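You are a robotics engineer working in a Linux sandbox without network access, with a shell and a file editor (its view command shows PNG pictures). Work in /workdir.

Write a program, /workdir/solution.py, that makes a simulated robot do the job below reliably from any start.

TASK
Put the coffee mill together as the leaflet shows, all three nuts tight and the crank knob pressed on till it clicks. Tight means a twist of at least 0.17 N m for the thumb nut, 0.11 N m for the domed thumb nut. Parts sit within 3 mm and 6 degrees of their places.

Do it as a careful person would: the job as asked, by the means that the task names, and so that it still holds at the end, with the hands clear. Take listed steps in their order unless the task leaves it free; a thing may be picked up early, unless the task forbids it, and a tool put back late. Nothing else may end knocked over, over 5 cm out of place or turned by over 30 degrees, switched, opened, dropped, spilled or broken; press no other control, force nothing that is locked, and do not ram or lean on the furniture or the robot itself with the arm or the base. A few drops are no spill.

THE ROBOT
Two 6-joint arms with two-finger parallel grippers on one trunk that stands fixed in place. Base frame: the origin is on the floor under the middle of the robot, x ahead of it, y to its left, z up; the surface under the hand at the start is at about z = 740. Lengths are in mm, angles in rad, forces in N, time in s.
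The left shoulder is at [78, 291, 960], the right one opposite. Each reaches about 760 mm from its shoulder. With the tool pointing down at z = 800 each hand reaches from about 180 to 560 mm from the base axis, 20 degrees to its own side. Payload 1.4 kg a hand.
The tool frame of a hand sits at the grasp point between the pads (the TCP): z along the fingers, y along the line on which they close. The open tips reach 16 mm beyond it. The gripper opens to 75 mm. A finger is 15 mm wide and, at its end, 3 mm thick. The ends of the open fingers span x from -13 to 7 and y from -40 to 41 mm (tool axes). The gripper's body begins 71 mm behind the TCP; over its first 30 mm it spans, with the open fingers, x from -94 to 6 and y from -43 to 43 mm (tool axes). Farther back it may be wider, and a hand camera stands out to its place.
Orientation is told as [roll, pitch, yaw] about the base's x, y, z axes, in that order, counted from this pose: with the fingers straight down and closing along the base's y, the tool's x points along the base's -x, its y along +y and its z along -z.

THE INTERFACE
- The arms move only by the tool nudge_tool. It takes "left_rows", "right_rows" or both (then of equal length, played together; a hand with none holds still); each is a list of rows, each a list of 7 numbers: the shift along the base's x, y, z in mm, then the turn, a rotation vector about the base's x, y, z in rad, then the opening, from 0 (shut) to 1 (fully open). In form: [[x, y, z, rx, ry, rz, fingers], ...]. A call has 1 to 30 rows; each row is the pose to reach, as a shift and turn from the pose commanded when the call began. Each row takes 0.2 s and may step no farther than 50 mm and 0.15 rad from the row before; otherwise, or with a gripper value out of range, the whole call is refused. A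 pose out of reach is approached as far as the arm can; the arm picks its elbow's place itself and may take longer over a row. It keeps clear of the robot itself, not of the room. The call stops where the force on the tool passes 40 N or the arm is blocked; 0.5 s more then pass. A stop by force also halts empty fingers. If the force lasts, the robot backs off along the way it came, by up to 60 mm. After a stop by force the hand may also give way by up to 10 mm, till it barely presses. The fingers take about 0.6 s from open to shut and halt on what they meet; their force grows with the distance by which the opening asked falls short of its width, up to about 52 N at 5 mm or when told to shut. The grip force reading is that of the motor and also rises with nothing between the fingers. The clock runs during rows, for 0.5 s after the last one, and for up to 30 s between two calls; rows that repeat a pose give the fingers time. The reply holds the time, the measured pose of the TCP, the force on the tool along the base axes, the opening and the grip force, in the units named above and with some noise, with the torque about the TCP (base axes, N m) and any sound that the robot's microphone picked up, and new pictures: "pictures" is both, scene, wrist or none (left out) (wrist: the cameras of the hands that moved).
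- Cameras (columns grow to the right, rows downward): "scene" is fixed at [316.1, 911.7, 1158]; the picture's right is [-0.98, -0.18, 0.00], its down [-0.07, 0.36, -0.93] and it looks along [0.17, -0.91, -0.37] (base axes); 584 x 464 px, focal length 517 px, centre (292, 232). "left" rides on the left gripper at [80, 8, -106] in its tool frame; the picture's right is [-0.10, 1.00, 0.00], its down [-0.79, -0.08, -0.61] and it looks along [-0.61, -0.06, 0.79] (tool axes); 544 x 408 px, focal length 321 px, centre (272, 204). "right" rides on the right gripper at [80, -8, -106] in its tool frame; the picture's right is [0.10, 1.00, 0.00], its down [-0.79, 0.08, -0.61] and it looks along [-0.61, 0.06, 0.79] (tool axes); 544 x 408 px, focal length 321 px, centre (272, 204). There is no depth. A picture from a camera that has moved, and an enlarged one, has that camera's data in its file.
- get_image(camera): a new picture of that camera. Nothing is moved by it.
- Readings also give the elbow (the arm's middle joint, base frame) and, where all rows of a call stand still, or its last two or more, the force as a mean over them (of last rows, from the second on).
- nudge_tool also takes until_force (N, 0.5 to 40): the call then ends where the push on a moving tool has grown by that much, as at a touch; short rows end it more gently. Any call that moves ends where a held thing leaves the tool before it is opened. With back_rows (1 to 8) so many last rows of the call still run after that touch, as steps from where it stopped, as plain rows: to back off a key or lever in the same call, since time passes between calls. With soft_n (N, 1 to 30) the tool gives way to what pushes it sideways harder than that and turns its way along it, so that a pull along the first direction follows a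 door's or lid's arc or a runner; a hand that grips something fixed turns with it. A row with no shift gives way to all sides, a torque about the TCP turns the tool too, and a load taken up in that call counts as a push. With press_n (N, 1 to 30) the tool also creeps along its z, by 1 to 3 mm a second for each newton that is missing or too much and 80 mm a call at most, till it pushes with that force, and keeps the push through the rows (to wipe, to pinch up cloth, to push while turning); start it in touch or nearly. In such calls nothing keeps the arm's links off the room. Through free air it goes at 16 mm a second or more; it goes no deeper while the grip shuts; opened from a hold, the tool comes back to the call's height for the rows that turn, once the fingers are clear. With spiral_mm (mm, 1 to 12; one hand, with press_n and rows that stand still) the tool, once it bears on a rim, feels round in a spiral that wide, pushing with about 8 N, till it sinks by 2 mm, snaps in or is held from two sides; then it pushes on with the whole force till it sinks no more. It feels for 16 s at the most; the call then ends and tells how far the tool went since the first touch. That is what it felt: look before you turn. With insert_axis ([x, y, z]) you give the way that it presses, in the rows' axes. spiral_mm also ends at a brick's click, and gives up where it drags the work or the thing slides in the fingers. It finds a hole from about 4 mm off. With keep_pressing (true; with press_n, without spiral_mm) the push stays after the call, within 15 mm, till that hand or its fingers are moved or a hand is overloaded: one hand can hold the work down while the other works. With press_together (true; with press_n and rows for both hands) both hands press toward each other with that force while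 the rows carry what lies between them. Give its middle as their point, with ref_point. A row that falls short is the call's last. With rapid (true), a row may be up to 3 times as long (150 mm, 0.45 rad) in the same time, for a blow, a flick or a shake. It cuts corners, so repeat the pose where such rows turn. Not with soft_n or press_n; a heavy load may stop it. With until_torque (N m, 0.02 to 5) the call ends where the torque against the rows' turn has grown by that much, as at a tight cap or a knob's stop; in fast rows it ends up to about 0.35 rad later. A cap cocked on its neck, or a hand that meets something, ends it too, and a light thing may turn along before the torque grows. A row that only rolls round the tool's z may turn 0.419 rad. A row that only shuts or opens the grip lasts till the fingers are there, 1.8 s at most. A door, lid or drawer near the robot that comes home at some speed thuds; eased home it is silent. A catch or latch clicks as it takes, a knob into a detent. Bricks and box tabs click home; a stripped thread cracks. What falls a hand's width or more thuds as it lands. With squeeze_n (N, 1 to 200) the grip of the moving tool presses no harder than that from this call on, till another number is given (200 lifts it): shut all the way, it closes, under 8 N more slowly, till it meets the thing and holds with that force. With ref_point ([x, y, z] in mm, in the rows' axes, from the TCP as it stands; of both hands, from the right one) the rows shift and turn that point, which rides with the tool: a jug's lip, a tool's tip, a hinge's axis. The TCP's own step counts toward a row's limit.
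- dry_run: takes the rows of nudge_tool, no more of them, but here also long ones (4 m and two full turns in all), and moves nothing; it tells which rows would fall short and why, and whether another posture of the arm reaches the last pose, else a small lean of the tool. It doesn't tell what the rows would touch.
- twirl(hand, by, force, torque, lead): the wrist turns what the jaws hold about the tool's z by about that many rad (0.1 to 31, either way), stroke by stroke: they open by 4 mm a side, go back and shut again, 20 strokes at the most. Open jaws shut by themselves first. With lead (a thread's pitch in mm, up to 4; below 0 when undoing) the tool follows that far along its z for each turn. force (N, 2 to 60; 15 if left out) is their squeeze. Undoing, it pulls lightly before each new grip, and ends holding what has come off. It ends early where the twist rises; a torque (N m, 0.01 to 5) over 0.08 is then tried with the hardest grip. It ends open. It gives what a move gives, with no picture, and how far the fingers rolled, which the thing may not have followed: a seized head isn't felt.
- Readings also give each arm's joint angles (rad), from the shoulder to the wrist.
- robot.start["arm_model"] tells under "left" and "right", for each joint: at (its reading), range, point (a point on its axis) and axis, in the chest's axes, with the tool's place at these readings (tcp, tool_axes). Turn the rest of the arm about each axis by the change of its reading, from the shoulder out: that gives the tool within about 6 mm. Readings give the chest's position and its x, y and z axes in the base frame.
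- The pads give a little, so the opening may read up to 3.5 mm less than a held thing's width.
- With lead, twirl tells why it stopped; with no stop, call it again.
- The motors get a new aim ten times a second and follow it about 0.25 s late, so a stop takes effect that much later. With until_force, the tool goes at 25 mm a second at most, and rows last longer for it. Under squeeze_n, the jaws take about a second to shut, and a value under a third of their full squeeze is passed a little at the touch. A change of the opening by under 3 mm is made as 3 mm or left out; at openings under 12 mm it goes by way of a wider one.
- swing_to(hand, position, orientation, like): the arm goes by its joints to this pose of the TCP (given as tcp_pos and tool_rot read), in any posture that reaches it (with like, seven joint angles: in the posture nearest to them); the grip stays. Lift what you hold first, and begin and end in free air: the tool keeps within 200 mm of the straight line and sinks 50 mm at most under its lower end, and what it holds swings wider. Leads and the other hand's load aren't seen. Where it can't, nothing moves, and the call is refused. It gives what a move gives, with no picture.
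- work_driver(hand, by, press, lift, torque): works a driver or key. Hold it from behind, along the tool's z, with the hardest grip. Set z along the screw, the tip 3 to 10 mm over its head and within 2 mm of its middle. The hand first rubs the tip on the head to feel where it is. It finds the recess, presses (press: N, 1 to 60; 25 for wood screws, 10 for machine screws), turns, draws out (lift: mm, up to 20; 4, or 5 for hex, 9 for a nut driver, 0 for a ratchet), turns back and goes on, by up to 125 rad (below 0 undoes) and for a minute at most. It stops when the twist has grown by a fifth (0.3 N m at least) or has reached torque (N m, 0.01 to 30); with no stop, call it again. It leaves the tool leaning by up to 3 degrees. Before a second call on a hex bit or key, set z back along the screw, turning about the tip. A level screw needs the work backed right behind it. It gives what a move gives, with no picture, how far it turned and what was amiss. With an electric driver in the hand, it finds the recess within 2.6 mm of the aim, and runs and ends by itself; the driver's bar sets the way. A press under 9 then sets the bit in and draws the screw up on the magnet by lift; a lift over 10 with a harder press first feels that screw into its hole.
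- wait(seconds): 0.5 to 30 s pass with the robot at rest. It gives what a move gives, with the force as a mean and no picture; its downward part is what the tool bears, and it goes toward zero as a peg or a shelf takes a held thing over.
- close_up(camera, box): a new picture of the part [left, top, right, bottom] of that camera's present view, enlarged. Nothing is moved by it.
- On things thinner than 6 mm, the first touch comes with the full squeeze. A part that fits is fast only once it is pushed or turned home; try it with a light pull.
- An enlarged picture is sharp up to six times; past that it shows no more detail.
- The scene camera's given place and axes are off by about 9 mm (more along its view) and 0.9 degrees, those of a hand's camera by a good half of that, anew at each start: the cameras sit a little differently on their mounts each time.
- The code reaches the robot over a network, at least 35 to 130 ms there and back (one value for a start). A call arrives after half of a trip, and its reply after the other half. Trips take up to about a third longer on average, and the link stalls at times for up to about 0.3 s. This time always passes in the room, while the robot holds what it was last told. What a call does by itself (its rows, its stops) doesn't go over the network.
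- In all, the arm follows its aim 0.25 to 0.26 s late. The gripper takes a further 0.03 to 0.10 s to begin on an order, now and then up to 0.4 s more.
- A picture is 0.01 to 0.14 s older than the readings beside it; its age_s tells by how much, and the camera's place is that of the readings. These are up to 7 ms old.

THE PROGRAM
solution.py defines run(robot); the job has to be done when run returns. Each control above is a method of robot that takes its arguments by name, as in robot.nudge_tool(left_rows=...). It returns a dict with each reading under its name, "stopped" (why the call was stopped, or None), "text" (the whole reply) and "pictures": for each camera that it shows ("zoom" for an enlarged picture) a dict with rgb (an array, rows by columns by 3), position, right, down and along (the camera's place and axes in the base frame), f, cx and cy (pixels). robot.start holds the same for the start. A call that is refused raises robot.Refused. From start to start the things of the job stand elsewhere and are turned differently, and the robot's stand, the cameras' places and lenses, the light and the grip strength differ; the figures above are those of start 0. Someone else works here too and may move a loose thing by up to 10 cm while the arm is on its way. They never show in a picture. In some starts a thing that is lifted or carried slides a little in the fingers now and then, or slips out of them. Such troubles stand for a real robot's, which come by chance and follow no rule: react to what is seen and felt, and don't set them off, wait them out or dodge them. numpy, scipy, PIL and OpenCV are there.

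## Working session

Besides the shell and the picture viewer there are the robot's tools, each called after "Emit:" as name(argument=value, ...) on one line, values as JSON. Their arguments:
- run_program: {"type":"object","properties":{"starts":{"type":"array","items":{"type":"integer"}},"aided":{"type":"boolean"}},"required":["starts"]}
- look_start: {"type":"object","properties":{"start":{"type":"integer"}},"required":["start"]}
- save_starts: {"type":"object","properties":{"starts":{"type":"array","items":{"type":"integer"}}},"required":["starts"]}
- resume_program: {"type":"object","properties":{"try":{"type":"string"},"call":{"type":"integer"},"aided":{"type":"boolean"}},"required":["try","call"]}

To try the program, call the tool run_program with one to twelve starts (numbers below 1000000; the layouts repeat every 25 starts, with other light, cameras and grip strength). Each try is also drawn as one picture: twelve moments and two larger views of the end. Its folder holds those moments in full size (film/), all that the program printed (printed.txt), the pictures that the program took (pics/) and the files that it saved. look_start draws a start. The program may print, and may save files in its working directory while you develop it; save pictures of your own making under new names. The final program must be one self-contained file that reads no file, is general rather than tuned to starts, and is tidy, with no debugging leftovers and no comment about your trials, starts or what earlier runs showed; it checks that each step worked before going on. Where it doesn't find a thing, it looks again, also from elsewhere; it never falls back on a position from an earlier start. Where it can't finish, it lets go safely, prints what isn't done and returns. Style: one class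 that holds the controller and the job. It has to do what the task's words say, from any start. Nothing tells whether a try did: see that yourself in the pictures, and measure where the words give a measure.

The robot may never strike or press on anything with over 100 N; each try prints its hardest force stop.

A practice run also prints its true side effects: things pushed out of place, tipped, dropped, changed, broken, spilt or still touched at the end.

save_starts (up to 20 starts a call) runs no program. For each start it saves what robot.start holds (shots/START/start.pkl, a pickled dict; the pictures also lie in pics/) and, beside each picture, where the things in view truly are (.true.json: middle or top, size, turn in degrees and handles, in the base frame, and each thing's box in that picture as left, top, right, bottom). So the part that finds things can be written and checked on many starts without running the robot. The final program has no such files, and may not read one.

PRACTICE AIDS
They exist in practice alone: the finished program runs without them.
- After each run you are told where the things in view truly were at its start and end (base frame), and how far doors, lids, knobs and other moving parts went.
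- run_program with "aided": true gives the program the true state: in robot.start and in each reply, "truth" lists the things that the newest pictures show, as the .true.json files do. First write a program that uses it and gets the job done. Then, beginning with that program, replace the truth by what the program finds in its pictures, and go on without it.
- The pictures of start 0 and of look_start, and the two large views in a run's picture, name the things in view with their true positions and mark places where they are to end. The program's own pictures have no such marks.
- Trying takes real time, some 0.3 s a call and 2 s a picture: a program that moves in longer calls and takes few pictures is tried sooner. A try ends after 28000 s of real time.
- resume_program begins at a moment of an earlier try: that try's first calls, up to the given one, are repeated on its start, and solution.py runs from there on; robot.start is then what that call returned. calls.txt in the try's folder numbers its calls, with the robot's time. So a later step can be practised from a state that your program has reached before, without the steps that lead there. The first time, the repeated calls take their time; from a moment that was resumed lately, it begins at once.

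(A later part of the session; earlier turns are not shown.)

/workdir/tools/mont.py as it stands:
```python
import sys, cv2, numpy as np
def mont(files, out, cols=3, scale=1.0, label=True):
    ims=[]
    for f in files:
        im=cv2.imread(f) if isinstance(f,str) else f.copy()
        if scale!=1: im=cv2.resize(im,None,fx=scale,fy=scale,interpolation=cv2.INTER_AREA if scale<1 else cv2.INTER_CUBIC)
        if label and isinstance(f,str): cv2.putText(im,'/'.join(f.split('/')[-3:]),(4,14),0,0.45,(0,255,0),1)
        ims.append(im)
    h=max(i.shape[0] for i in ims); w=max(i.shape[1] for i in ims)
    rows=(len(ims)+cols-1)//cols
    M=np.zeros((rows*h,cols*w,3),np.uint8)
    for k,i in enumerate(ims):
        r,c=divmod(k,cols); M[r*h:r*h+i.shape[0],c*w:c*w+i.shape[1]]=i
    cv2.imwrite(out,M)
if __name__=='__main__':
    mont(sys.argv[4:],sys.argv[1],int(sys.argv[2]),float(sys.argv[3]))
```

```bash
cd /workdir; cat src/c_vis.py src/c_wfind.py src/c_xgrip.py
```

```text
# ---------------------------------------------------------------- pictures

MARCH = np.r_[0.6, 1.2, 2, np.arange(3, 230, 2.5)]
FINGER_WIRE = np.array([(7.7, 2, 15.3), (7.7, 7.4, -12.7), (7.9, 22.4, -49.2), (8, 0, 15),
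                        (-5.5, 0, 13.3), (-45.6, 1.8, -33.4)])


def make_view(picture, camera, tool, opening):
    """A hand camera's picture, with the poses of the camera and of the hand that hides part of it."""
    rgb = np.asarray(picture['rgb'])
    image = cv2.GaussianBlur(np.sqrt(rgb.astype(np.float32) * 255 + 400), (0, 0), 0.7)
    return Record(rgb=rgb, image=image, f=picture['f'], centre=np.array([picture['cx'], picture['cy']]),
                  size=np.array(rgb.shape[1::-1]), camera=camera, tool=tool, opening=opening,
                  hulls=hand_hulls(round(opening))[:-1], field=None, tints=None)


def project(view, points):
    local = carry(inverse(view.camera), points)
    return local[..., :2] / np.maximum(local[..., 2:], 1) * view.f + view.centre


def sight_lines(view, pixels):
    flat = (np.asarray(pixels, float) - view.centre) / view.f
    return np.concatenate([flat, np.ones(flat.shape[:-1] + (1,))], -1) @ view.camera[:3, :3].T


def on_level(view, pixels, z):
    lines = sight_lines(view, pixels)
    return view.camera[:3, 3] + lines * ((z - view.camera[2, 3]) / np.minimum(lines[..., 2:], -1e-3))


def sample(image, pixels):
    pixels = (pixels - 0.5).astype(np.float32)
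    return cv2.remap(image, pixels[..., 0], pixels[..., 1], cv2.INTER_LINEAR, borderMode=cv2.BORDER_REPLICATE)


def behind_shape(shape, pose, points, eye):
    back = inverse(pose)
    points = carry(back, points)
    lines = carry(back, eye) - points
    lines /= np.linalg.norm(lines, axis=1)[:, None]
    along = ((shape.middle - points) * lines).sum(1)
    miss = np.linalg.norm(points + lines * along[:, None] - shape.middle, axis=1)
    hidden = (miss < shape.reach) & (along > -shape.reach)
    if hidden.any():
        steps = np.maximum(along[hidden] - shape.reach, 0)[:, None] + MARCH[MARCH < 2 * shape.reach]
        hidden[hidden] = filled(shape, points[hidden, None] + lines[hidden, None] * steps[..., None]).any(1)
    return hidden


def in_sight(view, points, blockers):
    """Which points show in the picture, past the robot and the (shape, pose) pairs."""
    pixels = project(view, points)
    eye, back = view.camera[:3, 3], inverse(view.tool)
    seen = ((pixels > 3) & (pixels < view.size - 3)).all(1) & ~behind_platform(points, eye)
    seen[seen] = ~behind_hulls(view.hulls, carry(back, points[seen]), carry(back, eye), 0.7)
    for shape, pose in blockers:
        seen[seen] = ~behind_shape(shape, pose, points[seen], eye)
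    return seen


def edge_normals(view, points, directions):
    """Where edge points lie in the picture, the edges' normals there, and the pixels per mm along them."""
    pixels = project(view, points)
    along = (project(view, points + 0.05 * directions) - pixels) / 0.05
    stretch = np.linalg.norm(along, axis=1) + 1e-9
    return pixels, np.c_[-along[:, 1], along[:, 0]] / stretch[:, None], stretch


def alone(shape):
    return [(shape, np.eye(4))]


def outline(view, body, pose, others=(), spacing=4.0):
    """The edge points that should show of a body, a list of (shape, pose within the body) pairs."""
    eye = view.camera[:3, 3]
    parts = [(shape, pose @ place) for shape, place in body]
    scale = view.f / min(length(carry(place, shape.middle) - eye) for shape, place in parts)
    points, directions = [], []
    for shape, place in parts:
        local = shape_edges(shape, carry(inverse(place), eye), spacing / scale)
        points.append(carry(place, local[0]))
        directions.append(local[1] @ place[:3, :3].T)
    points = np.concatenate(points)
    pixels, normals, stretch = edge_normals(view, points, np.concatenate(directions))
    seen = stretch > 0.2 * scale
    seen[seen] = in_sight(view, points[seen], [*parts, *others])
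    return Record(points=points[seen], pixels=pixels[seen], normals=normals[seen], scale=scale)


def edges_across(view, pixels, normals, width):
    """The three strongest edges within `width` pixels along each normal: offsets and strengths."""
    steps = np.arange(-width - 2, width + 3)
    line = pixels[:, None] + normals[:, None] * steps[:, None]
    aside = np.c_[normals[:, 1], -normals[:, 0]][:, None]
    profile = sum(sample(view.image, line + k * aside) for k in (-1.5, 0, 1.5)) / 3
    slope = np.linalg.norm(profile[:, 2:] - profile[:, :-2], axis=2) / 2
    before, here, after = slope[:, :-2], slope[:, 1:-1], slope[:, 2:]
    strength = np.where((here > before) & (here >= after), here, 0)
    offset = steps[2:-2] + 0.5 * (before - after) / np.minimum(before - 2 * here + after, -1e-6) * (strength > 0)
    best = np.argsort(-strength, 1)[:, :3]
    return np.take_along_axis(offset, best, 1), np.take_along_axis(strength, best, 1)


def pixel_effects(view, points, pixels, normals, origin):
    """How far each edge point moves along its normal for a twist about the origin."""
    depth = carry(inverse(view.camera), points)[:, 2:]
    slant = -((pixels - view.centre) / view.f * normals).sum(1)
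    push = np.c_[normals, slant] * view.f / depth @ view.camera[:3, :3].T
    return np.c_[push, np.cross(points - origin, push)]


def match_edges(effects, offsets, strengths, stiffness, pull, width, blur, starts=1):
    """The twist that best lays the edge points on edges, against a spring that holds the prior.

    Edges that run side by side are easily mistaken for each other; more starts guard against that.
    """
    leeway = np.linalg.inv(effects.T @ effects / len(effects) / (0.16 * width) ** 2 + stiffness)
    twists = np.random.default_rng(0).normal(size=(starts, 6)) @ np.linalg.cholesky(leeway).T
    twists[0] = 0
    quality, rows = np.clip((strengths - 1) / 8, 0, 1) ** 0.7, np.arange(len(effects))
    spreads = (np.geomspace(max(width * 0.6, blur), max(width * 0.25, blur), 7) if starts == 1
               else np.geomspace(max(width * 0.3, blur), 1.3 * blur, 10))
    for spread in spreads:
        fitness = quality / (1 + ((offsets - (twists @ effects.T)[..., None]) / spread) ** 2) ** 2
        best = fitness.argmax(2)
        weights = np.take_along_axis(fitness, best[..., None], 2)[..., 0] / (2 * blur) ** 2
        information = (effects.T * weights[:, None]) @ effects
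        forces = (weights * offsets[rows, best]) @ effects + pull
        twists = np.linalg.solve(information + stiffness, forces[..., None])[..., 0]
    index = (weights.sum(1) * (2 * blur) ** 2 - (twists * (twists @ stiffness - 2 * pull)).sum(1)).argmax()
    hits = (np.abs(offsets - (effects @ twists[index])[:, None]) < 1.6 * blur) & (strengths > 2)
    return twists[index], information[index], hits.any(1)


def refine(view, body, pose, spread, others=(), widths=(3, 1.5, 0.8), prior=None, starts=1):
    """Fit a body's pose to the picture, searching the given widths (mm) in turn.

    spread is the doubt, in the prior pose's own axes, of its three shifts and three turns.
    """
    prior = pose if prior is None else prior
    axes = both_axes(prior[:3, :3])
    stiffness = axes @ np.diag(np.array(spread, float) ** -2) @ axes.T
    for width in widths:
        edge = outline(view, body, pose, others)
        if len(edge.points) < 10:
            return Record(pose=pose, support=0.0, count=0, information=np.zeros((6, 6)))
        pixels, blur = max(2, round(width * edge.scale)), max(0.75, 0.22 * edge.scale)
        twist, information, hits = match_edges(
            pixel_effects(view, edge.points, edge.pixels, edge.normals, pose[:3, 3]),
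            *edges_across(view, edge.pixels, edge.normals, pixels), stiffness, stiffness @ twist_between(pose, prior),
            pixels, blur, starts if width > 1 else 1)
        pose = displaced(pose, twist)
    return Record(pose=pose, support=hits.mean(), count=len(hits), information=information)


def edge_field(image, blur):
    """Edge direction at each pixel as a double angle, of length near one at any clear edge."""
    dx, dy = cv2.Sobel(image, cv2.CV_32F, 1, 0) / 8, cv2.Sobel(image, cv2.CV_32F, 0, 1) / 8
    cos, sin = (dx * dx - dy * dy).sum(2), (2 * dx * dy).sum(2)
    return cv2.GaussianBlur(np.dstack([cos, sin]) / (np.hypot(cos, sin) + 12)[..., None], (0, 0), blur)


def doubled(normals):
    return np.c_[normals[:, 0] ** 2 - normals[:, 1] ** 2, 2 * normals[:, 0] * normals[:, 1]]


def seek(view, body, pose, radius, others=()):
    """Slide a body across the line of sight, by up to `radius` mm, to where it best meets edges."""
    edge = outline(view, body, pose, others)
    if len(edge.points) < 10:
        return pose
    if view.field is None:
        view.field = edge_field(view.image, max(1.2, 0.4 * edge.scale))
    reach = int(radius * edge.scale) + 1
    field = np.pad(view.field, ((reach, reach), (reach, reach), (0, 0)))
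    score = np.zeros((2 * reach + 1, 2 * reach + 1), np.float32)
    for (u, v), direction in zip(edge.pixels.astype(int), doubled(edge.normals).astype(np.float32)):
        score += field[v:v + 2 * reach + 1, u:u + 2 * reach + 1] @ direction
    step = np.array(cv2.minMaxLoc(score)[3]) - reach
    depth = carry(inverse(view.camera), edge.points)[:, 2].mean()
    return shift(*view.camera[:3, :2] @ step * depth / view.f) @ pose


def finger_edges(opening, camera_y):
    """Points on the fingers' edges that the hand's own camera sees, with their directions."""
    found = []
    for side in (-1, 1):
        wire = FINGER_WIRE * (1, side, 1) + (0, side * opening / 2, 0)
        runs = [(0, 1), (1, 2)] + [(3, 4), (4, 5)] * int(side * camera_y < opening / 2 - 6)
        found += [segment(0.93 * wire[a] + 0.07 * wire[b], 0.13 * wire[a] + 0.87 * wire[b], 1.5) for a, b in runs]
    return np.concatenate([f[0] for f in found]), np.concatenate([f[1] for f in found])


def fit_mount(views, mount):
    """Where the camera sits on the hand, from pictures of its fingers at several openings."""
    views = [copy.copy(view) for view in views]
    wires = [finger_edges(view.opening, mount[1, 3]) for view in views]
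    grid = np.stack(np.meshgrid(*[np.arange(-14, 14.1, 1.0)] * 3), -1).reshape(-1, 3)
    score = -(grid ** 2).sum(1) / 100
    for view, (points, directions) in zip(views, wires):
        view.camera = mount
        normals = edge_normals(view, points[::2], directions[::2])[1]
        seen = sample(edge_field(view.image, 1.2), project(view, points[::2] - grid[:, None]))
        score += (seen * doubled(normals)).sum((1, 2))
    twist = np.r_[grid[score.argmax()], 0, 0, 0]
    stiffness = np.diag(CALIBRATION_SPREAD[11:] ** -2)
    for width in (4, 3, 2, 2):
        parts = []
        for view, (points, directions) in zip(views, wires):
            view.camera = displaced(mount, twist)
            pixels, normals, _ = edge_normals(view, points, directions)
            parts.append((-pixel_effects(view, points, pixels, normals, view.camera[:3, 3]),
                          *edges_across(view, pixels, normals, width)))
        step, information, hits = match_edges(*map(np.concatenate, zip(*parts)), stiffness, -stiffness @ twist,
                                              width, 0.75)
        twist = twist + step
    return Record(twist=twist, information=information, support=hits.mean())


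def loosened(information, spread):
    """The information that is left of a fit when errors of this size come on top."""
    return np.linalg.solve(np.eye(6) + information @ np.diag(np.square(spread)), information)




# ---------------------------------------------------------------- searching the table

CELL = 2.0
WHOLE_TABLE = np.array([(130.0, -420.0), (790.0, 560.0)])
# Colours against the table's, as logarithms of red / green, blue / green and green: mean and spread.
RED = ((1.05, -0.17, -1.5), (0.3, 0.25, 0.8))
BRASS = ((0.25, -1.1, -0.6), (0.17, 0.4, 0.7))
BLUE = ((-0.42, 0.58, -1.2), (0.25, 0.22, 0.7))
BLACK = ((0.0, 0.03, -1.4), (0.07, 0.14, 0.45))
STEEL = ((0.0, 0.0, -0.3), (0.07, 0.14, 0.7))
WOOD = ((0.36, -0.35, -1.2), (0.16, 0.35, 0.7))
DARK_WOOD = ((0.19, -0.08, -1.1), (0.08, 0.16, 0.4))
# For each kind of thing: its colour, into how many like sectors it divides as seen from above
# (0 if it is round), and the score from which it counts as found.
LOOKS = {'lid': (BRASS, 0, 1.2), 'hopper': (RED, 4, 1.1), 'case': (WOOD, 4, 0.8), 'rack': (WOOD, 2, 0.7),
         'drawer': (WOOD, 1, 1.1), 'block': (WOOD, 1, 0.9), 'ring': (BLACK, 0, 1.2), 'wheel': (BLACK, 0, 1.2),
         'knob': (DARK_WOOD, 0, 1.1), 'nut': (BRASS, 0, 1.0), 'bush': (BLUE, 0, 1.2), 'crank': (STEEL, 1, 1.0),
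         'dome': (STEEL, 0, 1.1), 'washer': (BRASS, 0, 1.2)}
# How far a close look may correct a thing's pose, where that differs from the rule: shifts and turns.
DOUBTS = {'case': (6, 6, 3, 0.02, 0.02, 0.03), 'spindle': (4, 4, 2, 0.008, 0.008, 0.05),
          'crank': (4, 4, 2, 0.015, 0.03, 0.08)}
HIDDEN_CASE = 4, 4, 1.5, 0.002, 0.002, 0.0005
ON_THE_BLOCK = {'spindle': shift(z=8), 'washer': shift(0, -52, 33)}
# Places to look from: bearing and distance from the arm's foot, the hand's yaw and pitch, its opening.
VIEWPOINTS = {'left': [(30, 320, -90, 0, 40), (30, 260, -60, 30, 20), (0, 410, -95, 0, 0), (-15, 320, 90, 0, 0),
                       (-30, 320, -30, 0, 0), (-60, 260, 60, 30, 0)],
              'right': [(0, 320, 60, 15, 40), (30, 320, -90, 0, 20), (60, 320, -60, 30, 0), (45, 320, 80, 0, 0),
                        (25, 410, 70, 10, 0), (10, 320, 30, 20, 0)]}


def uncovered(view, blockers):
    """A mask of the pixels that neither the robot nor the (shape, pose) pairs cover."""
    ground = on_level(view, np.dstack(np.meshgrid(*[np.arange(2, size - 2) for size in view.size])), TABLE)
    mask = np.pad(~behind_platform(ground, view.camera[:3, 3]), 2).astype(np.uint8)
    pieces = [carry(view.tool, hull.corners) for hull in view.hulls[:-1]]
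    for piece in pieces + [carry(pose, piece) for shape, pose in blockers for piece in shape.pieces]:
        piece = piece[carry(inverse(view.camera), piece)[:, 2] > 10]
        if len(piece):
            cv2.fillConvexPoly(mask, cv2.convexHull(project(view, piece).astype(np.int32)), 0)
    return cv2.erode(mask, np.ones((5, 5), np.uint8)).astype(np.float32)


def level_grid(area, z, cell):
    return np.dstack(np.broadcast_arrays(*np.meshgrid(*[np.arange(*span, cell) for span in area.T]), z))


def tints(view):
    """The picture's colours against the table's, which is the commonest light grey on its level."""
    logs = np.log(view.rgb.astype(np.float32) + 4)
    pixels = project(view, level_grid(WHOLE_TABLE, TABLE, 8))
    seen = sample(logs, pixels)[sample(uncovered(view, ()), pixels) > 0.5]
    grey = seen[np.ptp(seen, axis=1) < 0.3]
    if len(grey) > 20:
        logs -= np.median(grey[grey[:, 1] > np.percentile(grey[:, 1], 95) - 0.35], axis=0)
    return np.dstack([logs[..., 0] - logs[..., 1], logs[..., 2] - logs[..., 1], logs[..., 1]])


def colour_match(view, colour):
    """How well each pixel fits a colour; steel is as grey as the table, and is told by its glints."""
    if view.tints is None:
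        view.tints = tints(view)
    match = 1 / (1 + (((view.tints - np.float32(colour[0])) / np.float32(colour[1])) ** 2 @ np.float32([0.25] * 3)) ** 2)
    if colour is STEEL:
        light = cv2.GaussianBlur(view.tints[..., 2], (0, 0), 0.8)
        contrast = cv2.morphologyEx(light, cv2.MORPH_GRADIENT, np.ones((5, 5), np.uint8))
        match *= np.clip(contrast / 0.25 - 0.4, 0, 1)
    return match


@functools.lru_cache(maxsize=None)
def top_pattern(kind):
    """What a thing shows from above, height by height: level edges, its bulk and the moat round it."""
    def some(points, count):
        return points[np.random.default_rng(0).permutation(len(points))[:count]]
    shape = SHAPES[kind]
    points, directions = shape_edges(shape, None, max(2.0, shape.reach / 9))
    keep = (np.abs(directions[:, 2]) < 0.01) & (points[:, 2] > 2)
    keep &= ~behind_shape(shape, np.eye(4), points, shape.middle + (0, 0, 1e5))
    points, directions, levels = points[keep], directions[keep], []
    while len(points) > 0.15 * keep.sum():
        z = max(np.unique(points[:, 2]), key=lambda z: (np.abs(points[:, 2] - z) < 1).sum())
        here = np.abs(points[:, 2] - z) < 1
        grid = level_grid(np.array([shape.low[:2] - 16, shape.high[:2] + 16]), z - 1.5, 1.5).reshape(-1, 3)
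        bulk = np.any([inside(solid, grid, -1) for solid in shape.solids], axis=0)
        gap = cKDTree(shape.skin[:, :2]).query(grid[:, :2])[0]
        levels.append(Record(z=z, edge=points[here], normals=directions[here][:, [1, 0, 2]] * (-1, 1, 0),
                             bulk=some(grid[bulk], 24), moat=some(grid[(gap > 10) & (gap < 16)], 24)))
        points, directions = points[~here], directions[~here]
    return levels


def plan_layer(views, masks, matches, area, z):
    """The views' mean on a level grid, in three planes: two for edge directions, one for the colour."""
    grid = level_grid(area, z, CELL).astype(np.float32)
    total, weights = 0, 0.35
    for view, mask, match in zip(views, masks, matches):
        local = cv2.transform(grid, inverse(view.camera)[:3])
        depth = np.maximum(local[..., 2], 1)
        pixels = np.dstack([local[..., i] / depth * float(view.f) + float(view.centre[i]) for i in (0, 1)])
        weight = sample(mask, pixels) * np.minimum(1, (350 / depth) ** 2)
        field = edge_field(sample(view.image, pixels), 0.6)
        total = total + weight * np.array([field[..., 0], field[..., 1], sample(match, pixels)])
        weights = weights + weight
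    return total / weights


def pattern_scores(levels, layers, pose, reach):
    """How well the pattern, turned about the pose's origin, fits at each cell that is `reach` from the rim."""
    rows, columns = np.array(layers[0].shape[1:]) - 2 * reach
    scores = np.zeros((rows, columns), np.float32)
    edge_count = sum(len(level.edge) for level in levels)
    for level, layer in zip(levels, layers):
        directions = doubled(level.normals @ pose[:3, :3].T) / edge_count
        share = len(level.edge) / edge_count / 24
        for plane, points, weights in ((0, level.edge, directions[:, 0]), (1, level.edge, directions[:, 1]),
                                       (2, level.bulk, 0.6 * share), (2, level.moat, -0.5 * share)):
            cells = np.round(carry(pose, points)[:, :2] / CELL).astype(int) + reach
            for (i, j), weight in zip(cells, np.broadcast_to(weights, len(cells))):
                cv2.scaleAdd(layer[plane, j:j + rows, i:i + columns], weight, scores, scores)
    return scores


def vote(views, kind, blockers=(), area=WHOLE_TABLE, z=TABLE, count=3):
    """The likeliest places of a thing that stands upright with its middle in the area: (score, pose) pairs."""
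    shape, levels, (colour, sectors, _) = SHAPES[kind], top_pattern(kind), LOOKS[kind]
    radius = np.linalg.norm((shape.skin - shape.middle)[:, :2], axis=1).max()
    reach = int((radius + 18) / CELL)
    masks, matches = [uncovered(view, blockers) for view in views], [colour_match(view, colour) for view in views]
    wider = area + np.array([[-reach], [reach]]) * CELL
    layers = [plan_layer(views, masks, matches, wider, z + level.z) for level in levels]
    poses = [turn(2, yaw) @ shift(*-shape.middle[:2])
             for yaw in (np.arange(0, 2 * math.pi / sectors, 6 / radius) if sectors else [0.0])]
    scores = np.array([pattern_scores(levels, layers, pose, reach) for pose in poses])
    best, found = scores.max(0), []
    for _ in range(count):
        _, score, _, (i, j) = cv2.minMaxLoc(best)
        found.append((score, shift(*area[0] + CELL * np.array([i, j]), z) @ poses[scores[:, j, i].argmax()]))
        cv2.circle(best, (i, j), int(radius / CELL) + 3, -1, -1)
    return found


def opening_seen(views, pose, blockers):
    """Above zero if the views show the case's dark opening in its front, below zero if they show plain wood there."""
    points = carry(pose, [(x, -66, z) for x in (-20, 0, 20, -46, 46) for z in (25, 35, 44)])
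    middle, marks = np.arange(len(points)) < 9, []
    for view in views:
        eye = carry(inverse(pose), view.camera[:3, 3]) - (0, -66, 30)
        seen = in_sight(view, points, blockers)
        if -eye[1] > 0.3 * length(eye) and min(seen[middle].sum(), seen[~middle].sum()) > 2:
            light = np.log(sample(view.rgb, project(view, points)[None])[0, :, 1] + 4.0)
            marks.append(np.clip(light[seen & ~middle].mean() - light[seen & middle].mean() - 0.35, -0.35, 0.6))
    return sum(marks) / (len(marks) + 0.5)


def holes_seen(views, pose, blockers):
    """Above zero if the views show the hopper's holes at the corners where the pose has them, else below zero."""
    patch, marks = level_grid(np.array([(-7, -7), (7.1, 7.1)]), 3.5, 1), []
    for view, (x, y) in itertools.product(views, STUDS):
        for sign in (1, -1):
            points = carry(pose, patch + (x, sign * y, 0))
            if in_sight(view, points[2::5, 2::5].reshape(-1, 3), [(SHAPES['hopper'], pose), *blockers]).all():
                colours = sample(view.image, project(view, points))
                contrast = np.linalg.norm(cv2.blur(colours, (2, 2)) - np.median(colours, (0, 1)), axis=2)[3:-3, 3:-3].max()
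                marks.append(sign * min(contrast / 22 - 1, 1))
    return sum(marks) / (len(marks) + 0.5)


def look_alikes(kind, pose):
    """The poses that a view from above hardly tells from this one."""
    middle, sectors = shift(*SHAPES[kind].middle), LOOKS[kind][1]
    return [pose @ middle @ turn(2, yaw) @ inverse(middle)
            for yaw in np.linspace(0, 2 * math.pi, max(sectors, 2) if sectors else 1, endpoint=False)]


# ---------------------------------------------------------------- holding and fitting

def pinch(offset, tip, yaw=0.0, pitch=0.0):
    """The hand's pose, in a thing's frame, with its fingertips on both sides of the point (0, offset, tip)."""
    back = np.interp(pitch / DEG, [10, 30, 38, 47], [7, 2.5, 1, 3])
    rise = max(0.0, -12.5 * math.sin(pitch))
    return standing(0, offset, tip + rise, yaw) @ shift(-back) @ pointing(0, pitch) @ shift(-8, 0, -15.5)


PITCH_HANDICAPS = {-20: 9, 0: 1.5, 13: 0, 25: 3, 35: 7, 41: 9, 47: 11}


def grip_rule(width, tip, offset=0.0, bearings=range(0, 180, 15), spares=(), slack=16):
    """How a thing is held: its width between the pads, the height of their tips, and the grasps that may be used.

    The spares are further places to take it by; only the steep grasps at the others are good for fitting it.
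    """
    places = [(width, tip, offset, bearing, 0) for bearing in bearings] + [(*spare, 6) for spare in spares]
    grasps = [Record(pose=turn(2, bearing * DEG) @ pinch(offset, tip, flip, pitch * DEG), width=width,
                     opening=width + slack, handicap=handicap + extra)
              for pitch, handicap in PITCH_HANDICAPS.items() for width, tip, offset, bearing, extra in places
              for flip in (0, math.pi)]
    return Record(width=width, tip=tip, grasps=grasps, good=np.array([grasp.handicap < 5 for grasp in grasps]))


GRIPS = {'case': grip_rule(43, 81, 43.5, range(0, 360, 90)),
         'drawer': grip_rule(7, 33, -36.5, [0], [(4, 29, 27, 90), (4, 29, 27, -90), (4, 29, 60.2, 0)]),
         'ring': grip_rule(44, 14), 'spindle': grip_rule(10, 64), 'hopper': grip_rule(5, 31, 36.6, range(0, 360, 15), slack=9),
         'nut': grip_rule(22, 13), 'lid': grip_rule(22, 11.5), 'bush': grip_rule(18, 2.5), 'wheel': grip_rule(36, 2),
         'crank': grip_rule(22, 2.5, 0, [0], [(8, 9, CRANK_ARM, -90)]), 'washer': grip_rule(20, -4, 0, range(60, 121, 15)),
         'dome': grip_rule(24, 3), 'knob': grip_rule(31, 14)}


def fitting(host, seat, mouth, turns=24, tilt=0, rest=None, over=None, torque=None):
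    """Where a part belongs on the case, and the heights at which it meets its host, is let go and is carried in.

    It fits in so many turns about its axis; one with little play is set on at a tilt (degrees),
    with the leading edge up if it goes over a peg, and down if it goes into a hole.
    """
    return Record(host=host, seat=shift(*seat), mouth=mouth - seat[2], rest=(rest or seat[2]) - seat[2],
                  over=(over or mouth) - seat[2], turns=np.linspace(0, 2 * math.pi, turns, endpoint=False),
                  tilt=tilt * DEG, torque=torque)


# In the leaflet's order.  The torques are as the wrist reads them, its own friction included.
FITTINGS = {
    'case': fitting(None, (0, 0, 0), 0),
    'drawer': fitting('case', (0, -32, 9), 9, turns=1),
    'ring': fitting('case', (0, 0, 78), 90, tilt=-7),
    'spindle': fitting('case', (0, 0, 60), 102, turns=4, over=112),
    'hopper': fitting('case', (0, 0, 90), 108, turns=2, tilt=8, over=185),
    'first nut': fitting('case', (*STUDS[0], 94), 108, tilt=10, rest=100, torque=0.32),
    'second nut': fitting('case', (*STUDS[1], 94), 108, tilt=10, rest=100, torque=0.32),
    'lid': fitting('spindle', (0, 0, 124), 190),
    'bush': fitting('spindle', (0, 0, 146), 190),
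    'wheel': fitting('spindle', (0, 0, 156), 190),
    'crank': fitting('spindle', (0, 0, 164), 190, turns=1, tilt=10),
    'washer': fitting('spindle', (0, 0, 174), 190, tilt=10, rest=178.5),
    'dome': fitting('spindle', (0, 0, 177.5), 190, tilt=10, rest=184, torque=0.28),
    'knob': fitting('crank', (CRANK_ARM, 0, 170), 185, tilt=10, rest=171),
}
WEIGHTS = {'case': 7.0, 'drawer': 0.9, 'ring': 1.4, 'spindle': 1.1, 'hopper': 2.6, 'nut': 0.5, 'lid': 2.0,
           'crank': 0.8, 'dome': 0.6}
HOVER = 22
THREAD_TURNS = 6.2
# The drawer's way in: it starts this far out, and the fingers that hold it can follow it this far.
DRAWER_START, DRAWER_END = shift(y=-109), shift(y=-28)
# Poses of the shut fingers on the drawer's knob, leaning away from the case.
DRAWER_KNOB = 0, -64, 21
DRAWER_PUSHES = [turn(0, lean * DEG) @ pinch(0, 0, flip, pitch * DEG)
                 for lean in (20, 35) for pitch in (0, 15, 30) for flip in (0, math.pi)]
# Poses of a level hand at the crank's end: with a finger on each side, and with one above and one below.
CRANK_CAGES = [standing(0, 0, 6, math.pi + side * DEG) @ pointing(0, pitch * DEG) @ shift(-1, 0, -3)
               for pitch in (84, 76, 68) for side in (0, -15, 15, -30, 30)]
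KNOB_PINCHES = [standing(1, 0, 20, math.pi + side * DEG) @ pointing(0, 84 * DEG) @ turn(2, roll) @ shift(-1, 0, -12)
                for side in (0, -15, 15, -30, 30, -45, 45, -60, 60) for roll in (-math.pi / 2, math.pi / 2)]
# Poses, in their frames, from which a hand looks over the case, at a fitted part and along the crank.
PART_VIEWS = [standing(0, 0, height, yaw * DEG) @ shift(-25) @ pointing(0, 13 * DEG)
              for height in (85, 130, 170) for yaw in range(0, 360, 40)]
CASE_VIEWS = [standing(0, 0, 215, yaw * DEG) @ shift(-35) @ pointing() for yaw in (90, 110, 70)]
CRANK_VIEWS = [shift(25, 0, 85) @ pointing(yaw * DEG, pitch * DEG)
               for yaw in (0, 20, 40, 60, 80, 100) for pitch in (10, 25)]
# What has to be free round the case while the drawer goes in, and while the mill is built.
DOCK_ZONE = [box(-91, 91, -91, 91, -1e3, 1e3), box(-48, 48, -215, 0, -1e3, 1e3)]
SITE_ZONE = [box(-103, 103, -103, 103, -1e3, 1e3), box(-40, 40, -130, 0, -1e3, 1e3)]


def in_zone(zone, pose, points, margin=0.0):
    local = carry(inverse(pose), points)
    return np.any([inside(solid, local, margin) for solid in zone], axis=0)


def drawn_out(gap):
    """The drawer's pose, against its seat, when it stands so far out; from half way on it droops over the sill."""
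    droop = min(2.7 / max(95 - gap, 1), 0.12) * np.clip((gap - 35) / 10, 0, 1)
    return shift(y=-33) @ turn(0, droop) @ shift(y=33 - gap)


def lift_from(pose):
    """The poses that a thing passes when it is taken from here or set down here."""
    return [raised(pose, 50), raised(pose, 5)]


def ways_in(name, site):
    """For each turn in which a part fits, the poses that it passes on its way on to a case at the site."""
    rule = FITTINGS[name]
    passed = ([raised(DRAWER_START, 45), DRAWER_START, DRAWER_END] if name == 'drawer'
              else [shift(z=rule.over + HOVER + 5), shift(z=rule.rest + 5)])
    return [[site @ rule.seat @ turn(2, spin) @ pose for pose in passed] for spin in rule.turns]


def awkwardness(name):
    """A handicap for each turn and grasp: the knob goes on best where the camera sees the crank from the side."""
    rule, grasps = FITTINGS[name], GRIPS[name.split()[-1]].grasps
    return 16 * (name == 'knob') * np.abs([[[(turn(2, spin) @ grasp.pose)[1, 1] for grasp in grasps]]
                                           for spin in rule.turns])


def crank_end(pose):
    return standing(*carry(pose, (CRANK_ARM, 0, 0)), yaw_of(pose))
```

```bash
cd /workdir; ls runs | tail -15; awk '/===== spindle/,/===== hopper/' runs/046_start115/log.txt | cut -c1-220 | head -40; echo; awk '/===== spindle/,/===== hopper/' runs/046_start108/log.txt | cut -c1-200 | head -70
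```

```text
045_start105
045_start106
045_start107
046_start108
046_start109
046_start110
046_start111
046_start112
046_start113
046_start114
046_start115
046_start116
046_start117
046_start118
046_start119
[150 328s] ===== spindle cpu 171
[150 328s] pick left spindle (535,3,829 y-23 p25)
[153 333s]  see l spindle 0.70/327 d [ 2.  -1.4  2.  -0.2  0.  -0.1] (539.7,0.1,750.0 y-68.3 t0.0,0.2) T@0(540,-4,748 y-69 t0)
[156 339s]  grip l {'squeeze_n': 200} 9.0 (536,2,829 y-23 p25)
[158 341s]  weigh spindle 1.1 miss [-0.2 -5.5 18.2 -5.7  0.3  0.7] perN [-0.  -6.9 -4.  -1.8  0.5 -0. ]
[159 341s]  see l spindle* 0.40/191 d [ 0.2 -1.4  2.1  2.1  3.7  0.3] (543.7,-3.4,801.9 y-68.3 t3.1,-1.8) T@0(539,-3,779 y-70 t0)
[159 341s] SETBACK spindle the spindle does not show in the hand as it should < finish_part fit fetch pick sight_held sight_held
[160 343s] grip l {'squeeze_n': 200} 9.0 (539,0,879 y-23 p25)
[160 343s] set_down (539.7,0.1,750.0 y-68.3 t0.0,0.0)
[162 344s]  see l spindle* 0.40/250 d [ 1.9 -6.4  0.1 -0.3 -0.2  0.1] (538.7,-4.0,788.6 y-68.5 t0.3,-0.0) T@0(533,0,766 y-70 t2)
[164 350s]  let_go (554,-8,860 y-23 p31)
[168 355s]  see l spindle 0.26/272 d [ 5.1  1.8  2.  -0.5  0.4 -0.7] (544.8,2.0,752.0 y-69.0 t0.4,0.5) T@0(599,-52,729 y-114 t96)
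[168 355s] search ['spindle']
[178 381s] CRASH Traceback (most recent call last):
  File "solution.py", line 2428, in run
    try: s.build()
         ~~~~~~~^^
  File "solution.py", line 2269, in build
    self.attempt(thing, self.finish_part)
    ~~~~~~~~~~~~^^^^^^^^^^^^^^^^^^^^^^^^^
  File "solution.py", line 2386, in attempt
    return super().attempt(thing,logged)
           ~~~~~~~~~~~~~~~^^^^^^^^^^^^^^
  File "solution.py", line 2231, in attempt
    self.search()
    ~~~~~~~~~~~^^
  File "solution.py", line 2412, in wrapper
    try: r=getattr(MillBuilder,name)(s,*a,**k)
           ~~~~~~~~~~~~~~~~~~~~~~~~~^^^^^^^^^^
  File "solution.py", line 1387, in search
    self.find(thing, views)
    ~~~~~~~~~^^^^^^^^^^^^^^
  File "solution.py", line 2371, in find
    r=super().find(t,views); s.log('find',t.name,'/'.join(f'{x*100:.0f}' for x in sorted([x[0] for x in r],reverse=True)[:3]),'LOST' if t.lost else '',ps(t.pose),s.tr(t.name)); return r
  File "solution.py", line 1437, in find
    for score, pose in vote(views, top.kind, others, z=TABLE + height):
                       ~~~~^^^^^^^^^^^^^^^^^^^^^^^^^^^^^^^^^^^^^^^^^^^
  File "solution.py", line 764, in vote
    shape, levels, (colour, sectors, _) = SHAPES[kind], top_pattern(kind), LOOKS[kind]
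                                                                           ~~~~~^^^^^^

[132 294s] ===== spindle cpu 135
[132 294s] pick right spindle (597,-79,829 y12 p35)
[136 306s]  see r spindle 0.73/314 d [-1.5 -1.2  2.7  0.2 -0.2 -0.2] (599.3,-79.8,750.7 y-78.4 t-0.2,-0.2) T@0(610,-76,748 y-78 t0)
[139 311s]  grip r {'squeeze_n': 200} 9.0 (595,-81,830 y11 p35)
[141 314s]  weigh spindle 1.1 miss [-2.7 -5.4  0.5  2.6  6.3  5.9] perN [ 0.  -7.2 -4.7 -3.1 -0.8 -0.5]
[142 314s]  see r spindle* 0.71/203 d [ 0.9 -0.3 -1.4 -1.1  5.  -0. ] (600.2,-78.7,793.7 y-78.5 t4.8,1.1) T@0(609,-75,789 y-78 t0)
[142 314s]  held (603.1,-78.1,795.6 y-80.1 t-4.6,-1.4)
[145 320s] see r spindle* 0.70/220 d [ 0.2 -0.3 -0.6 -1.5  0.3 -0.7] (352.1,133.5,868.6 y-21.3 t0.0,1.5) T@0(360,137,862 y-18 t5)
[145 320s] held (351.2,131.0,867.5 y-20.6 t2.1,9.0)
[146 320s] see r case 0.86/545 d [ 3.1  1.6  1.6  1.1 -0.2 -0.7] (360.4,134.7,744.1 y-111.2 t-0.7,-0.9) T@0(368,134,740 y-110 t0)
[147 324s] lower 
[147 324s]  at [ 1.4 -3.7 44.1]
[148 326s]  at [ 1.5 -3.4 35. ]
[149 327s]  at [ 0.9 -3.4 25.7]
[150 329s]  at [ 1.5  0.5 20.3]
[151 332s]  at [ 0.9 -0.4 15.6]
[152 334s]  at [-0.1 -0.9  8.6]
[153 336s]  at [-0.2 -0.6  3.9]
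[154 339s]  at [0.8 0.2 5.2]
[155 342s]  at [ 0.6 -0.3  4.5]
[156 344s]  at [ 0.3 -0.5  3. ]
[157 347s]  at [ 1.3 -0.4  4.1]
[158 351s]  at [ 1.5 -0.6  4.2]
[158 351s] lower -> False
[159 353s] weigh spindle 1.1 miss [  2.9   4.9 -16.4  18.3  -4.   -1.3] perN [ 0.  -6.5 -5.  -3.7  2.1 -0.1]
[160 353s] see r spindle* 0.75/201 d [-0.  -0.4  0.  -0.3  0.1 -0. ] (358.2,131.2,866.8 y-21.2 t-0.7,-1.0) T@0(365,127,862 y-19 t6)
[160 353s] held (358.2,131.2,866.8 y-21.2 t-0.7,-1.0)
[161 353s] see r case 0.92/449 d [-2.  -2.1 -0.9  0.5 -0.   0.4] (358.4,132.6,743.3 y-110.8 t-0.7,-1.4) T@0(367,132,740 y-110 t0)
[162 356s] lower 
[162 356s]  at [-0.2 -4.8 41.7]
[163 358s]  at [ 1.3 -1.8 33.4]
[164 360s]  at [ 1.4 -1.5 25.5]
[165 361s]  at [ 1.4  0.8 19.4]
[166 363s]  at [ 1.1  0.9 15.8]
[167 366s]  at [ 2.   0.1 13.6]
[168 368s]  at [ 0.8 -0.1  6.5]
[169 370s]  at [ 0.5 -0.2  4.9]
[170 373s]  at [1.8 0.4 6.8]
[171 376s]  at [1.6 0.6 7. ]
[171 376s] lower -> False
[172 379s] weigh spindle 1.1 miss [ 1.2 -2.7 -0.5  3.4 -3.3 -0.7] perN [ 0.  -6.4 -5.  -3.8  2.2 -0.1]
[173 379s] see r spindle* 0.76/201 d [-0.1 -0.1 -0.  -0.2  0.1  0. ] (356.0,129.1,866.5 y-20.7 t-0.5,-1.4) T@0(363,124,861 y-19 t6)
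[173 379s] held (356.0,129.1,866.5 y-20.7 t-0.5,-1.4)
[174 379s] see r case 0.83/469 d [-2.6 -2.6  1.3  0.1  0.5  0.8] (355.8,130.1,744.6 y-110.0 t-0.2,-1.5) T@0(366,130,740 y-110 t0)
[175 382s] lower 
[175 382s]  at [ 0.3  0.7 47.1]
[176 384s]  at [-0.4 -2.  38.2]
[177 385s]  at [ 0.  -1.5 29.6]
[178 387s]  at [ 0.3 -1.1 22.1]
[179 389s]  at [ 0.5  1.5 16.7]
[180 392s]  at [ 0.6  1.6 14. ]
[181 394s]  at [0.5 0.7 5.1]
[182 395s]  at [0.  0.8 4.4]
[183 398s]  at [1.  1.5 6. ]
[184 402s]  at [0.8 1.3 5.5]
[184 402s] lower -> False
[185 404s] weigh spindle 1.1 miss [  0.7   2.8 -15.1  23.3  -1.    0.9] perN [ 0.  -6.4 -5.  -3.8  2.5 -0.2]
[186 404s] see r spindle* 0.77/202 d [ 0.1  0.  -0.   0.3 -0.1  0. ] (355.3,126.8,867.5 y-20.0 t-0.5,-2.3) T@0(363,121,862 y-18 t7)
[186 404s] held (355.3,126.8,867.5 y-20.0 t-0.5,-2.3)
[187 404s] see r case 0.83/452 d [-1.3 -1.7 -0.3  0.1  0.1  0.2] (354.5,128.4,744.3 y-109.8 t-0.1,-1.6) T@0(365,128,740 y-110 t0)
[188 407s] lower 
[188 407s]  at [-0.6 -3.2 47.3]
[189 409s]  at [ 0.6 -1.2 38.6]
[190 411s]  at [ 0.9 -1.  31. ]
[191 412s]  at [ 0.4 -0.3 23.5]
[192 414s]  at [ 0.4  1.7 16.3]
[193 416s]  at [0.5 1.5 9.6]
[194 417s]  at [0.6 1.4 5.1]
[195 421s]  at [1.1 1.5 6.3]
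[196 424s]  at [1.6 1.6 5.9]
```

```bash
cd /workdir; ls runs/046_start115 | head -30; ls runs/046_start115/v015[39]* runs/046_start115/v016[2]*; python tools/mont.py viz/m.png 3 0.9 runs/046_start115/v0153* runs/046_start115/v0159* runs/046_start115/v0162* runs/046_start108/v0142* runs/046_start108/v0145* runs/046_start108/v0160*; sed -n '150,170p' runs/046_start115/calls.txt | cut -c1-200
```

```text
calls.txt
ck_0024_drawer.pkl
ck_0085_case.pkl
ck_0124_ring.pkl
ck_0150_spindle.pkl
film
film.png
log.txt
pics
printed.txt
solution.py
survey.pkl
v0028_wheel.jpg
v0034_wheel.jpg
v0036_wheel.jpg
v0042_wheel.jpg
v0045_drawer.jpg
v0051_drawer.jpg
v0054_drawer.jpg
v0055_case.jpg
v0062_case.jpg
v0071_case.jpg
v0072_scan_drawer.jpg
v0073_case.jpg
v0075_case.jpg
v0076_scan_drawer.jpg
v0077_case.jpg
v0083_case.jpg
v0084_scan_drawer.jpg
v0085_case.jpg
runs/046_start115/v0153_spindle.jpg
runs/046_start115/v0159_spindle.jpg
runs/046_start115/v0162_spindle.jpg
150 329.5 s close_up
151 333.4 s nudge_tool
152 333.5 s get_image
153 334.0 s close_up
154 335.5 s nudge_tool
155 337.6 s nudge_tool
156 338.6 s nudge_tool
157 339.4 s nudge_tool
158 341.4 s nudge_tool
159 341.5 s close_up
160 342.8 s nudge_tool
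161 344.3 s nudge_tool
162 344.4 s close_up
163 346.3 s nudge_tool
164 349.7 s nudge_tool
165 350.5 s nudge_tool
166 351.5 s nudge_tool
167 354.7 s nudge_tool
168 354.8 s close_up
169 360.6 s nudge_tool
170 360.7 s get_image
```

View /workdir/viz/m.png

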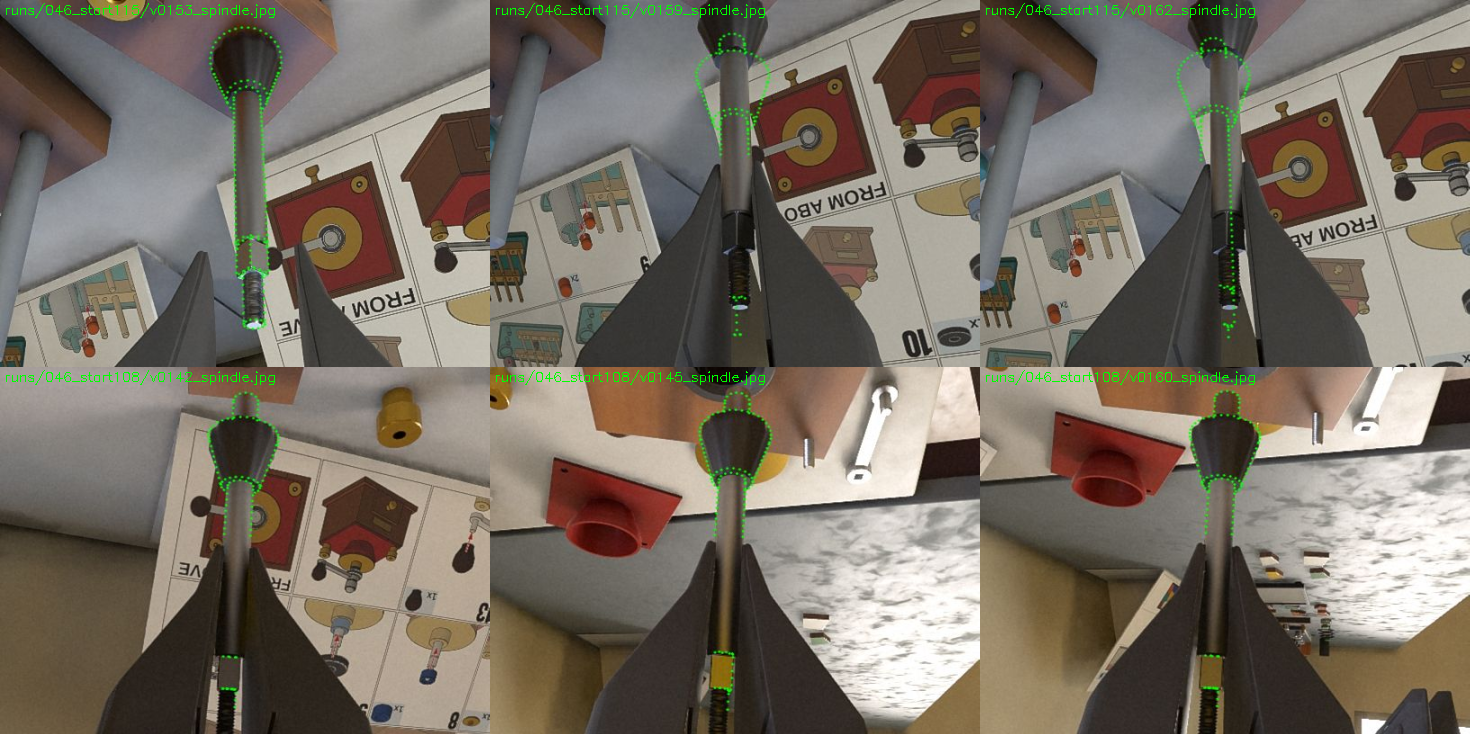

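```bash
cd /workdir; awk '/===== crank/,/===== washer/' runs/046_start113/log.txt | cut -c1-170 | grep -v ' weigh\| see l case\| see l spindle\| see r case\| see r spindle' | head -120
```

```text
[658 1329s] ===== crank cpu 305
[658 1329s] relay crank
[658 1329s]  pick left crank (206,332,765 y8 p20)
[661 1341s]   see l crank 0.70/468 d [-3.6  3.9 -0.7 -0.7  0.3 -0. ] (184.4,418.2,739.3 y-81.7 t0.3,0.7) T@0(200,371,740 y-82 t0)
[666 1348s]   grip l {'squeeze_n': 200} 6.8 (200,335,766 y8 p21)
[669 1350s]   see l crank* 0.84/488 d [-0.3  1.6  4.8  1.7 -1.9 -0.5] (198.5,421.2,784.5 y-82.3 t-3.8,-1.9) T@0(213,376,779 y-83 t2)
[669 1350s]   held (198.5,421.2,784.5 y-82.3 t-3.8,-1.9)
[669 1350s]  set_down (267.2,449.2,740.0 y-135.0 t0.0,0.0)
[671 1354s]   see l crank* 0.79/470 d [ 0.  -0.1 -0.4 -1.   1.5 -0.2] (266.3,448.1,777.9 y-135.1 t1.6,1.2) T@0(246,414,773 y-135 t3)
[671 1354s]   held (266.3,448.1,777.9 y-135.1 t1.6,1.2)
[673 1358s]   let_go (213,385,766 y-44 p23)
[677 1362s]   see l crank 0.78/521 d [ 1.6 -0.6  5.2 -0.4  1.8 -0.4] (268.8,448.7,745.2 y-135.4 t1.8,0.4) T@0(249,414,740 y-136 t0)
[677 1362s] pick left crank (270,449,763 y45 p2)
[680 1366s]  see l crank 0.88/327 d [ 3.6 -2.7 -5.1 -1.4 -0.6 -0.4] (272.4,446.0,740.1 y-135.9 t1.2,1.8) T@0(249,414,740 y-136 t0)
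[684 1371s]  grip l {'squeeze_n': 200} 20.7 (272,446,759 y44 p0)
[687 1374s]  see l crank* 0.87/326 d [ 3.5  2.9 -4.3 -0.2 -1.7 -0.1] (278.6,450.3,780.7 y-135.9 t-2.1,0.1) T@0(252,416,783 y-136 t1)
[687 1374s]  held (278.6,450.3,780.7 y-135.9 t-2.1,0.1)
[689 1378s] see l crank* 0.85/327 d [ 0.   0.2 -0.1  0.3 -0.2  0. ] (358.8,167.7,959.6 y-117.8 t-0.7,0.3) T@0(341,125,965 y-118 t2)
[689 1378s] held (358.8,167.7,959.6 y-117.8 t-0.7,0.3)
[691 1378s] slide_on [ 0.  1. -0.] (356,164,983 y62 p2)
[694 1388s]  at [-0.  -3.5 -2. ]
[695 1389s]  at [-1.3 -2.8 -5.2]
[696 1390s]  at [-0.6 -2.5 -6.2]
[697 1392s]  at [ 0.1  3.8 -7.8]
[699 1395s]  at [ 0.3  5.1 -9.6]
[699 1395s] slide_on -> True
[699 1395s] lower 
[700 1397s]  at [-0.8  5.3 15.7]
[701 1400s]  at [-0.5  3.7 14.8]
[702 1404s]  at [-0.5  3.6 14.8]
[702 1404s] lower -> False
[704 1406s] see l crank* 0.86/327 d [-0.  -0.   0.1  0.2 -0.1  0. ] (358.7,165.2,955.9 y-117.3 t0.2,-1.2) T@0(342,123,961 y-117 t2)
[704 1406s] held (358.7,165.2,955.9 y-117.3 t0.2,-1.2)
[706 1406s] slide_on [ 0.  1. -0.] (357,161,979 y63 p2)
[709 1415s]  at [ 0.  -2.8 -2.2]
[710 1417s]  at [-0.6 -2.3 -3.3]
[711 1418s]  at [-0.6 -1.9 -6.8]
[712 1420s]  at [ 0.   4.1 -6.5]
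[714 1423s]  at [-0.   7.7 -7.2]
[714 1423s] slide_on -> True
[714 1423s] lower 
[715 1425s]  at [-1.2  7.6 18.3]
[716 1429s]  at [ 0.6  3.5 17.3]
[717 1432s]  at [ 0.7  2.8 17.3]
[717 1432s] lower -> False
[719 1434s] see l crank* 0.84/327 d [ 0.   0.1 -0.   0.3 -0.2  0. ] (358.3,166.6,952.7 y-117.1 t0.6,-0.5) T@0(343,125,958 y-117 t2)
[719 1434s] held (358.3,166.6,952.7 y-117.1 t0.6,-0.5)
[721 1434s] slide_on [ 0.  1. -0.] (357,163,976 y63 p3)
[724 1444s]  at [-0.9 -2.6 -1. ]
[725 1445s]  at [-0.9 -2.8 -3.1]
[726 1446s]  at [ 0.1 -2.9 -4.9]
[727 1448s]  at [-0.1  4.6 -6.8]
[729 1451s]  at [-0.   5.1 -9.1]
[729 1451s] slide_on -> True
[729 1451s] lower 
[730 1453s]  at [-0.8  5.1 16.7]
[731 1458s]  at [ 1.3  2.  15.8]
[732 1463s]  at [ 1.2  1.7 15.8]
[732 1463s] lower -> False
[734 1465s] see l crank* 0.86/327 d [ 0.   0.  -0.   0.3 -0.2  0. ] (355.9,164.2,955.4 y-117.9 t0.5,-0.4) T@0(339,122,961 y-118 t2)
[734 1465s] held (355.9,164.2,955.4 y-117.9 t0.5,-0.4)
[736 1465s] slide_on [ 0.  1. -0.] (355,160,979 y62 p3)
[739 1475s]  at [-0.1 -2.6 -1. ]
[740 1476s]  at [-0.2 -2.3 -2.8]
[741 1477s]  at [-0.1 -2.8 -5.7]
[742 1479s]  at [ 0.   3.8 -6.5]
[744 1482s]  at [-0.   6.3 -7.4]
[744 1482s] slide_on -> True
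[744 1482s] lower 
[745 1484s]  at [ 0.1  6.2 17.8]
[746 1489s]  at [ 1.7  2.3 17.2]
[747 1495s]  at [ 0.8  1.8 17.2]
[747 1495s] lower -> False
[749 1496s] see l crank* 0.85/327 d [-0.   0.   0.   0.2 -0.2  0. ] (358.2,165.4,955.4 y-117.8 t0.5,-0.3) T@0(342,124,961 y-118 t2)
[749 1496s] held (358.2,165.4,955.4 y-117.8 t0.5,-0.3)
[751 1496s] slide_on [ 0.  1. -0.] (357,162,979 y62 p3)
[754 1506s]  at [ 0.  -3.2 -3. ]
[755 1507s]  at [ 0.1 -3.5 -4.2]
[756 1508s]  at [-1.2 -3.3 -6.6]
[757 1510s]  at [-0.6  3.  -7.5]
[759 1514s]  at [-0.3  4.3 -9.4]
[759 1514s] slide_on -> True
[759 1514s] lower 
[760 1515s]  at [-2.4  4.6 16.1]
[761 1522s]  at [ 0.7  1.5 15.2]
[762 1528s]  at [ 1.8  1.6 15.4]
[762 1528s] lower -> False
[764 1530s] see l crank* 0.83/330 d [ 0.1  0.1 -0.2  0.3 -0.2 -0. ] (357.7,165.6,954.5 y-117.4 t0.3,-0.4) T@0(341,124,960 y-117 t2)
[764 1530s] held (357.7,165.6,954.5 y-117.4 t0.3,-0.4)
[766 1530s] slide_on [ 0.  1. -0.] (356,162,978 y62 p4)
[769 1540s]  at [ 1.1 -4.5 -3.8]
[770 1541s]  at [-0.3 -4.1 -4.1]
[771 1542s]  at [-0.5 -3.4 -4.4]
[772 1544s]  at [ 0.3  3.8 -6.3]
[774 1547s]  at [-0.2  3.9 -9.6]
[774 1547s] slide_on -> True
[774 1547s] lower 
[775 1549s]  at [ 1.   4.  15.8]
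[777 1557s]  at [ 2.   0.8 15.2]
[779 1564s]  at [ 3.3 -0.3 10.5]
[780 1566s]  at [ 2.9 -1.5  3.7]
[781 1568s]  at [ 2.6 -1.7  0. ]
[781 1568s] lower -> True
[781 1568s] let_go (353,160,932 y61 p4)
[783 1570s]  !! nudge_tool None ['heard: thud']
[784 1572s] confirm 
[787 1572s]   see l crank 0.36/340 d [ 1.6  2.4 -0.7 -0.4 -0.   0.3] (359.4,170.2,904.9 y-117.5 t-3.8,-6.6) T@0(230,-28,738 y-10 t90)
[788 1572s]   scan l crank False T@0(230,-28,738 y-10 t90)
[788 1572s]  rise -> None
[792 1585s]  scan l crank False T@0(230,-28,738 y-10 t90)
[793 1585s]  scan l crank False T@0(230,-28,738 y-10 t90)
[793 1585s] SETBACK crank the crank does not show < finish_part fit confirm look_down sight_mill sight_crank
[797 1597s] scan l crank False T@0(230,-28,738 y-10 t90)
[798 1597s] scan l crank False T@0(230,-28,738 y-10 t90)
[798 1597s] SETBACK crank the crank does not show < finish_part look_down sight_mill sight_crank
[802 1608s] scan l crank False T@0(230,-28,738 y-10 t90)
[803 1608s] scan l crank False T@0(230,-28,738 y-10 t90)
[803 1608s] SETBACK crank the crank does not show < finish_part look_down sight_mill sight_crank
[807 1620s] scan l crank False T@0(230,-28,738 y-10 t90)
[808 1620s] scan l crank False T@0(230,-28,738 y-10 t90)
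```

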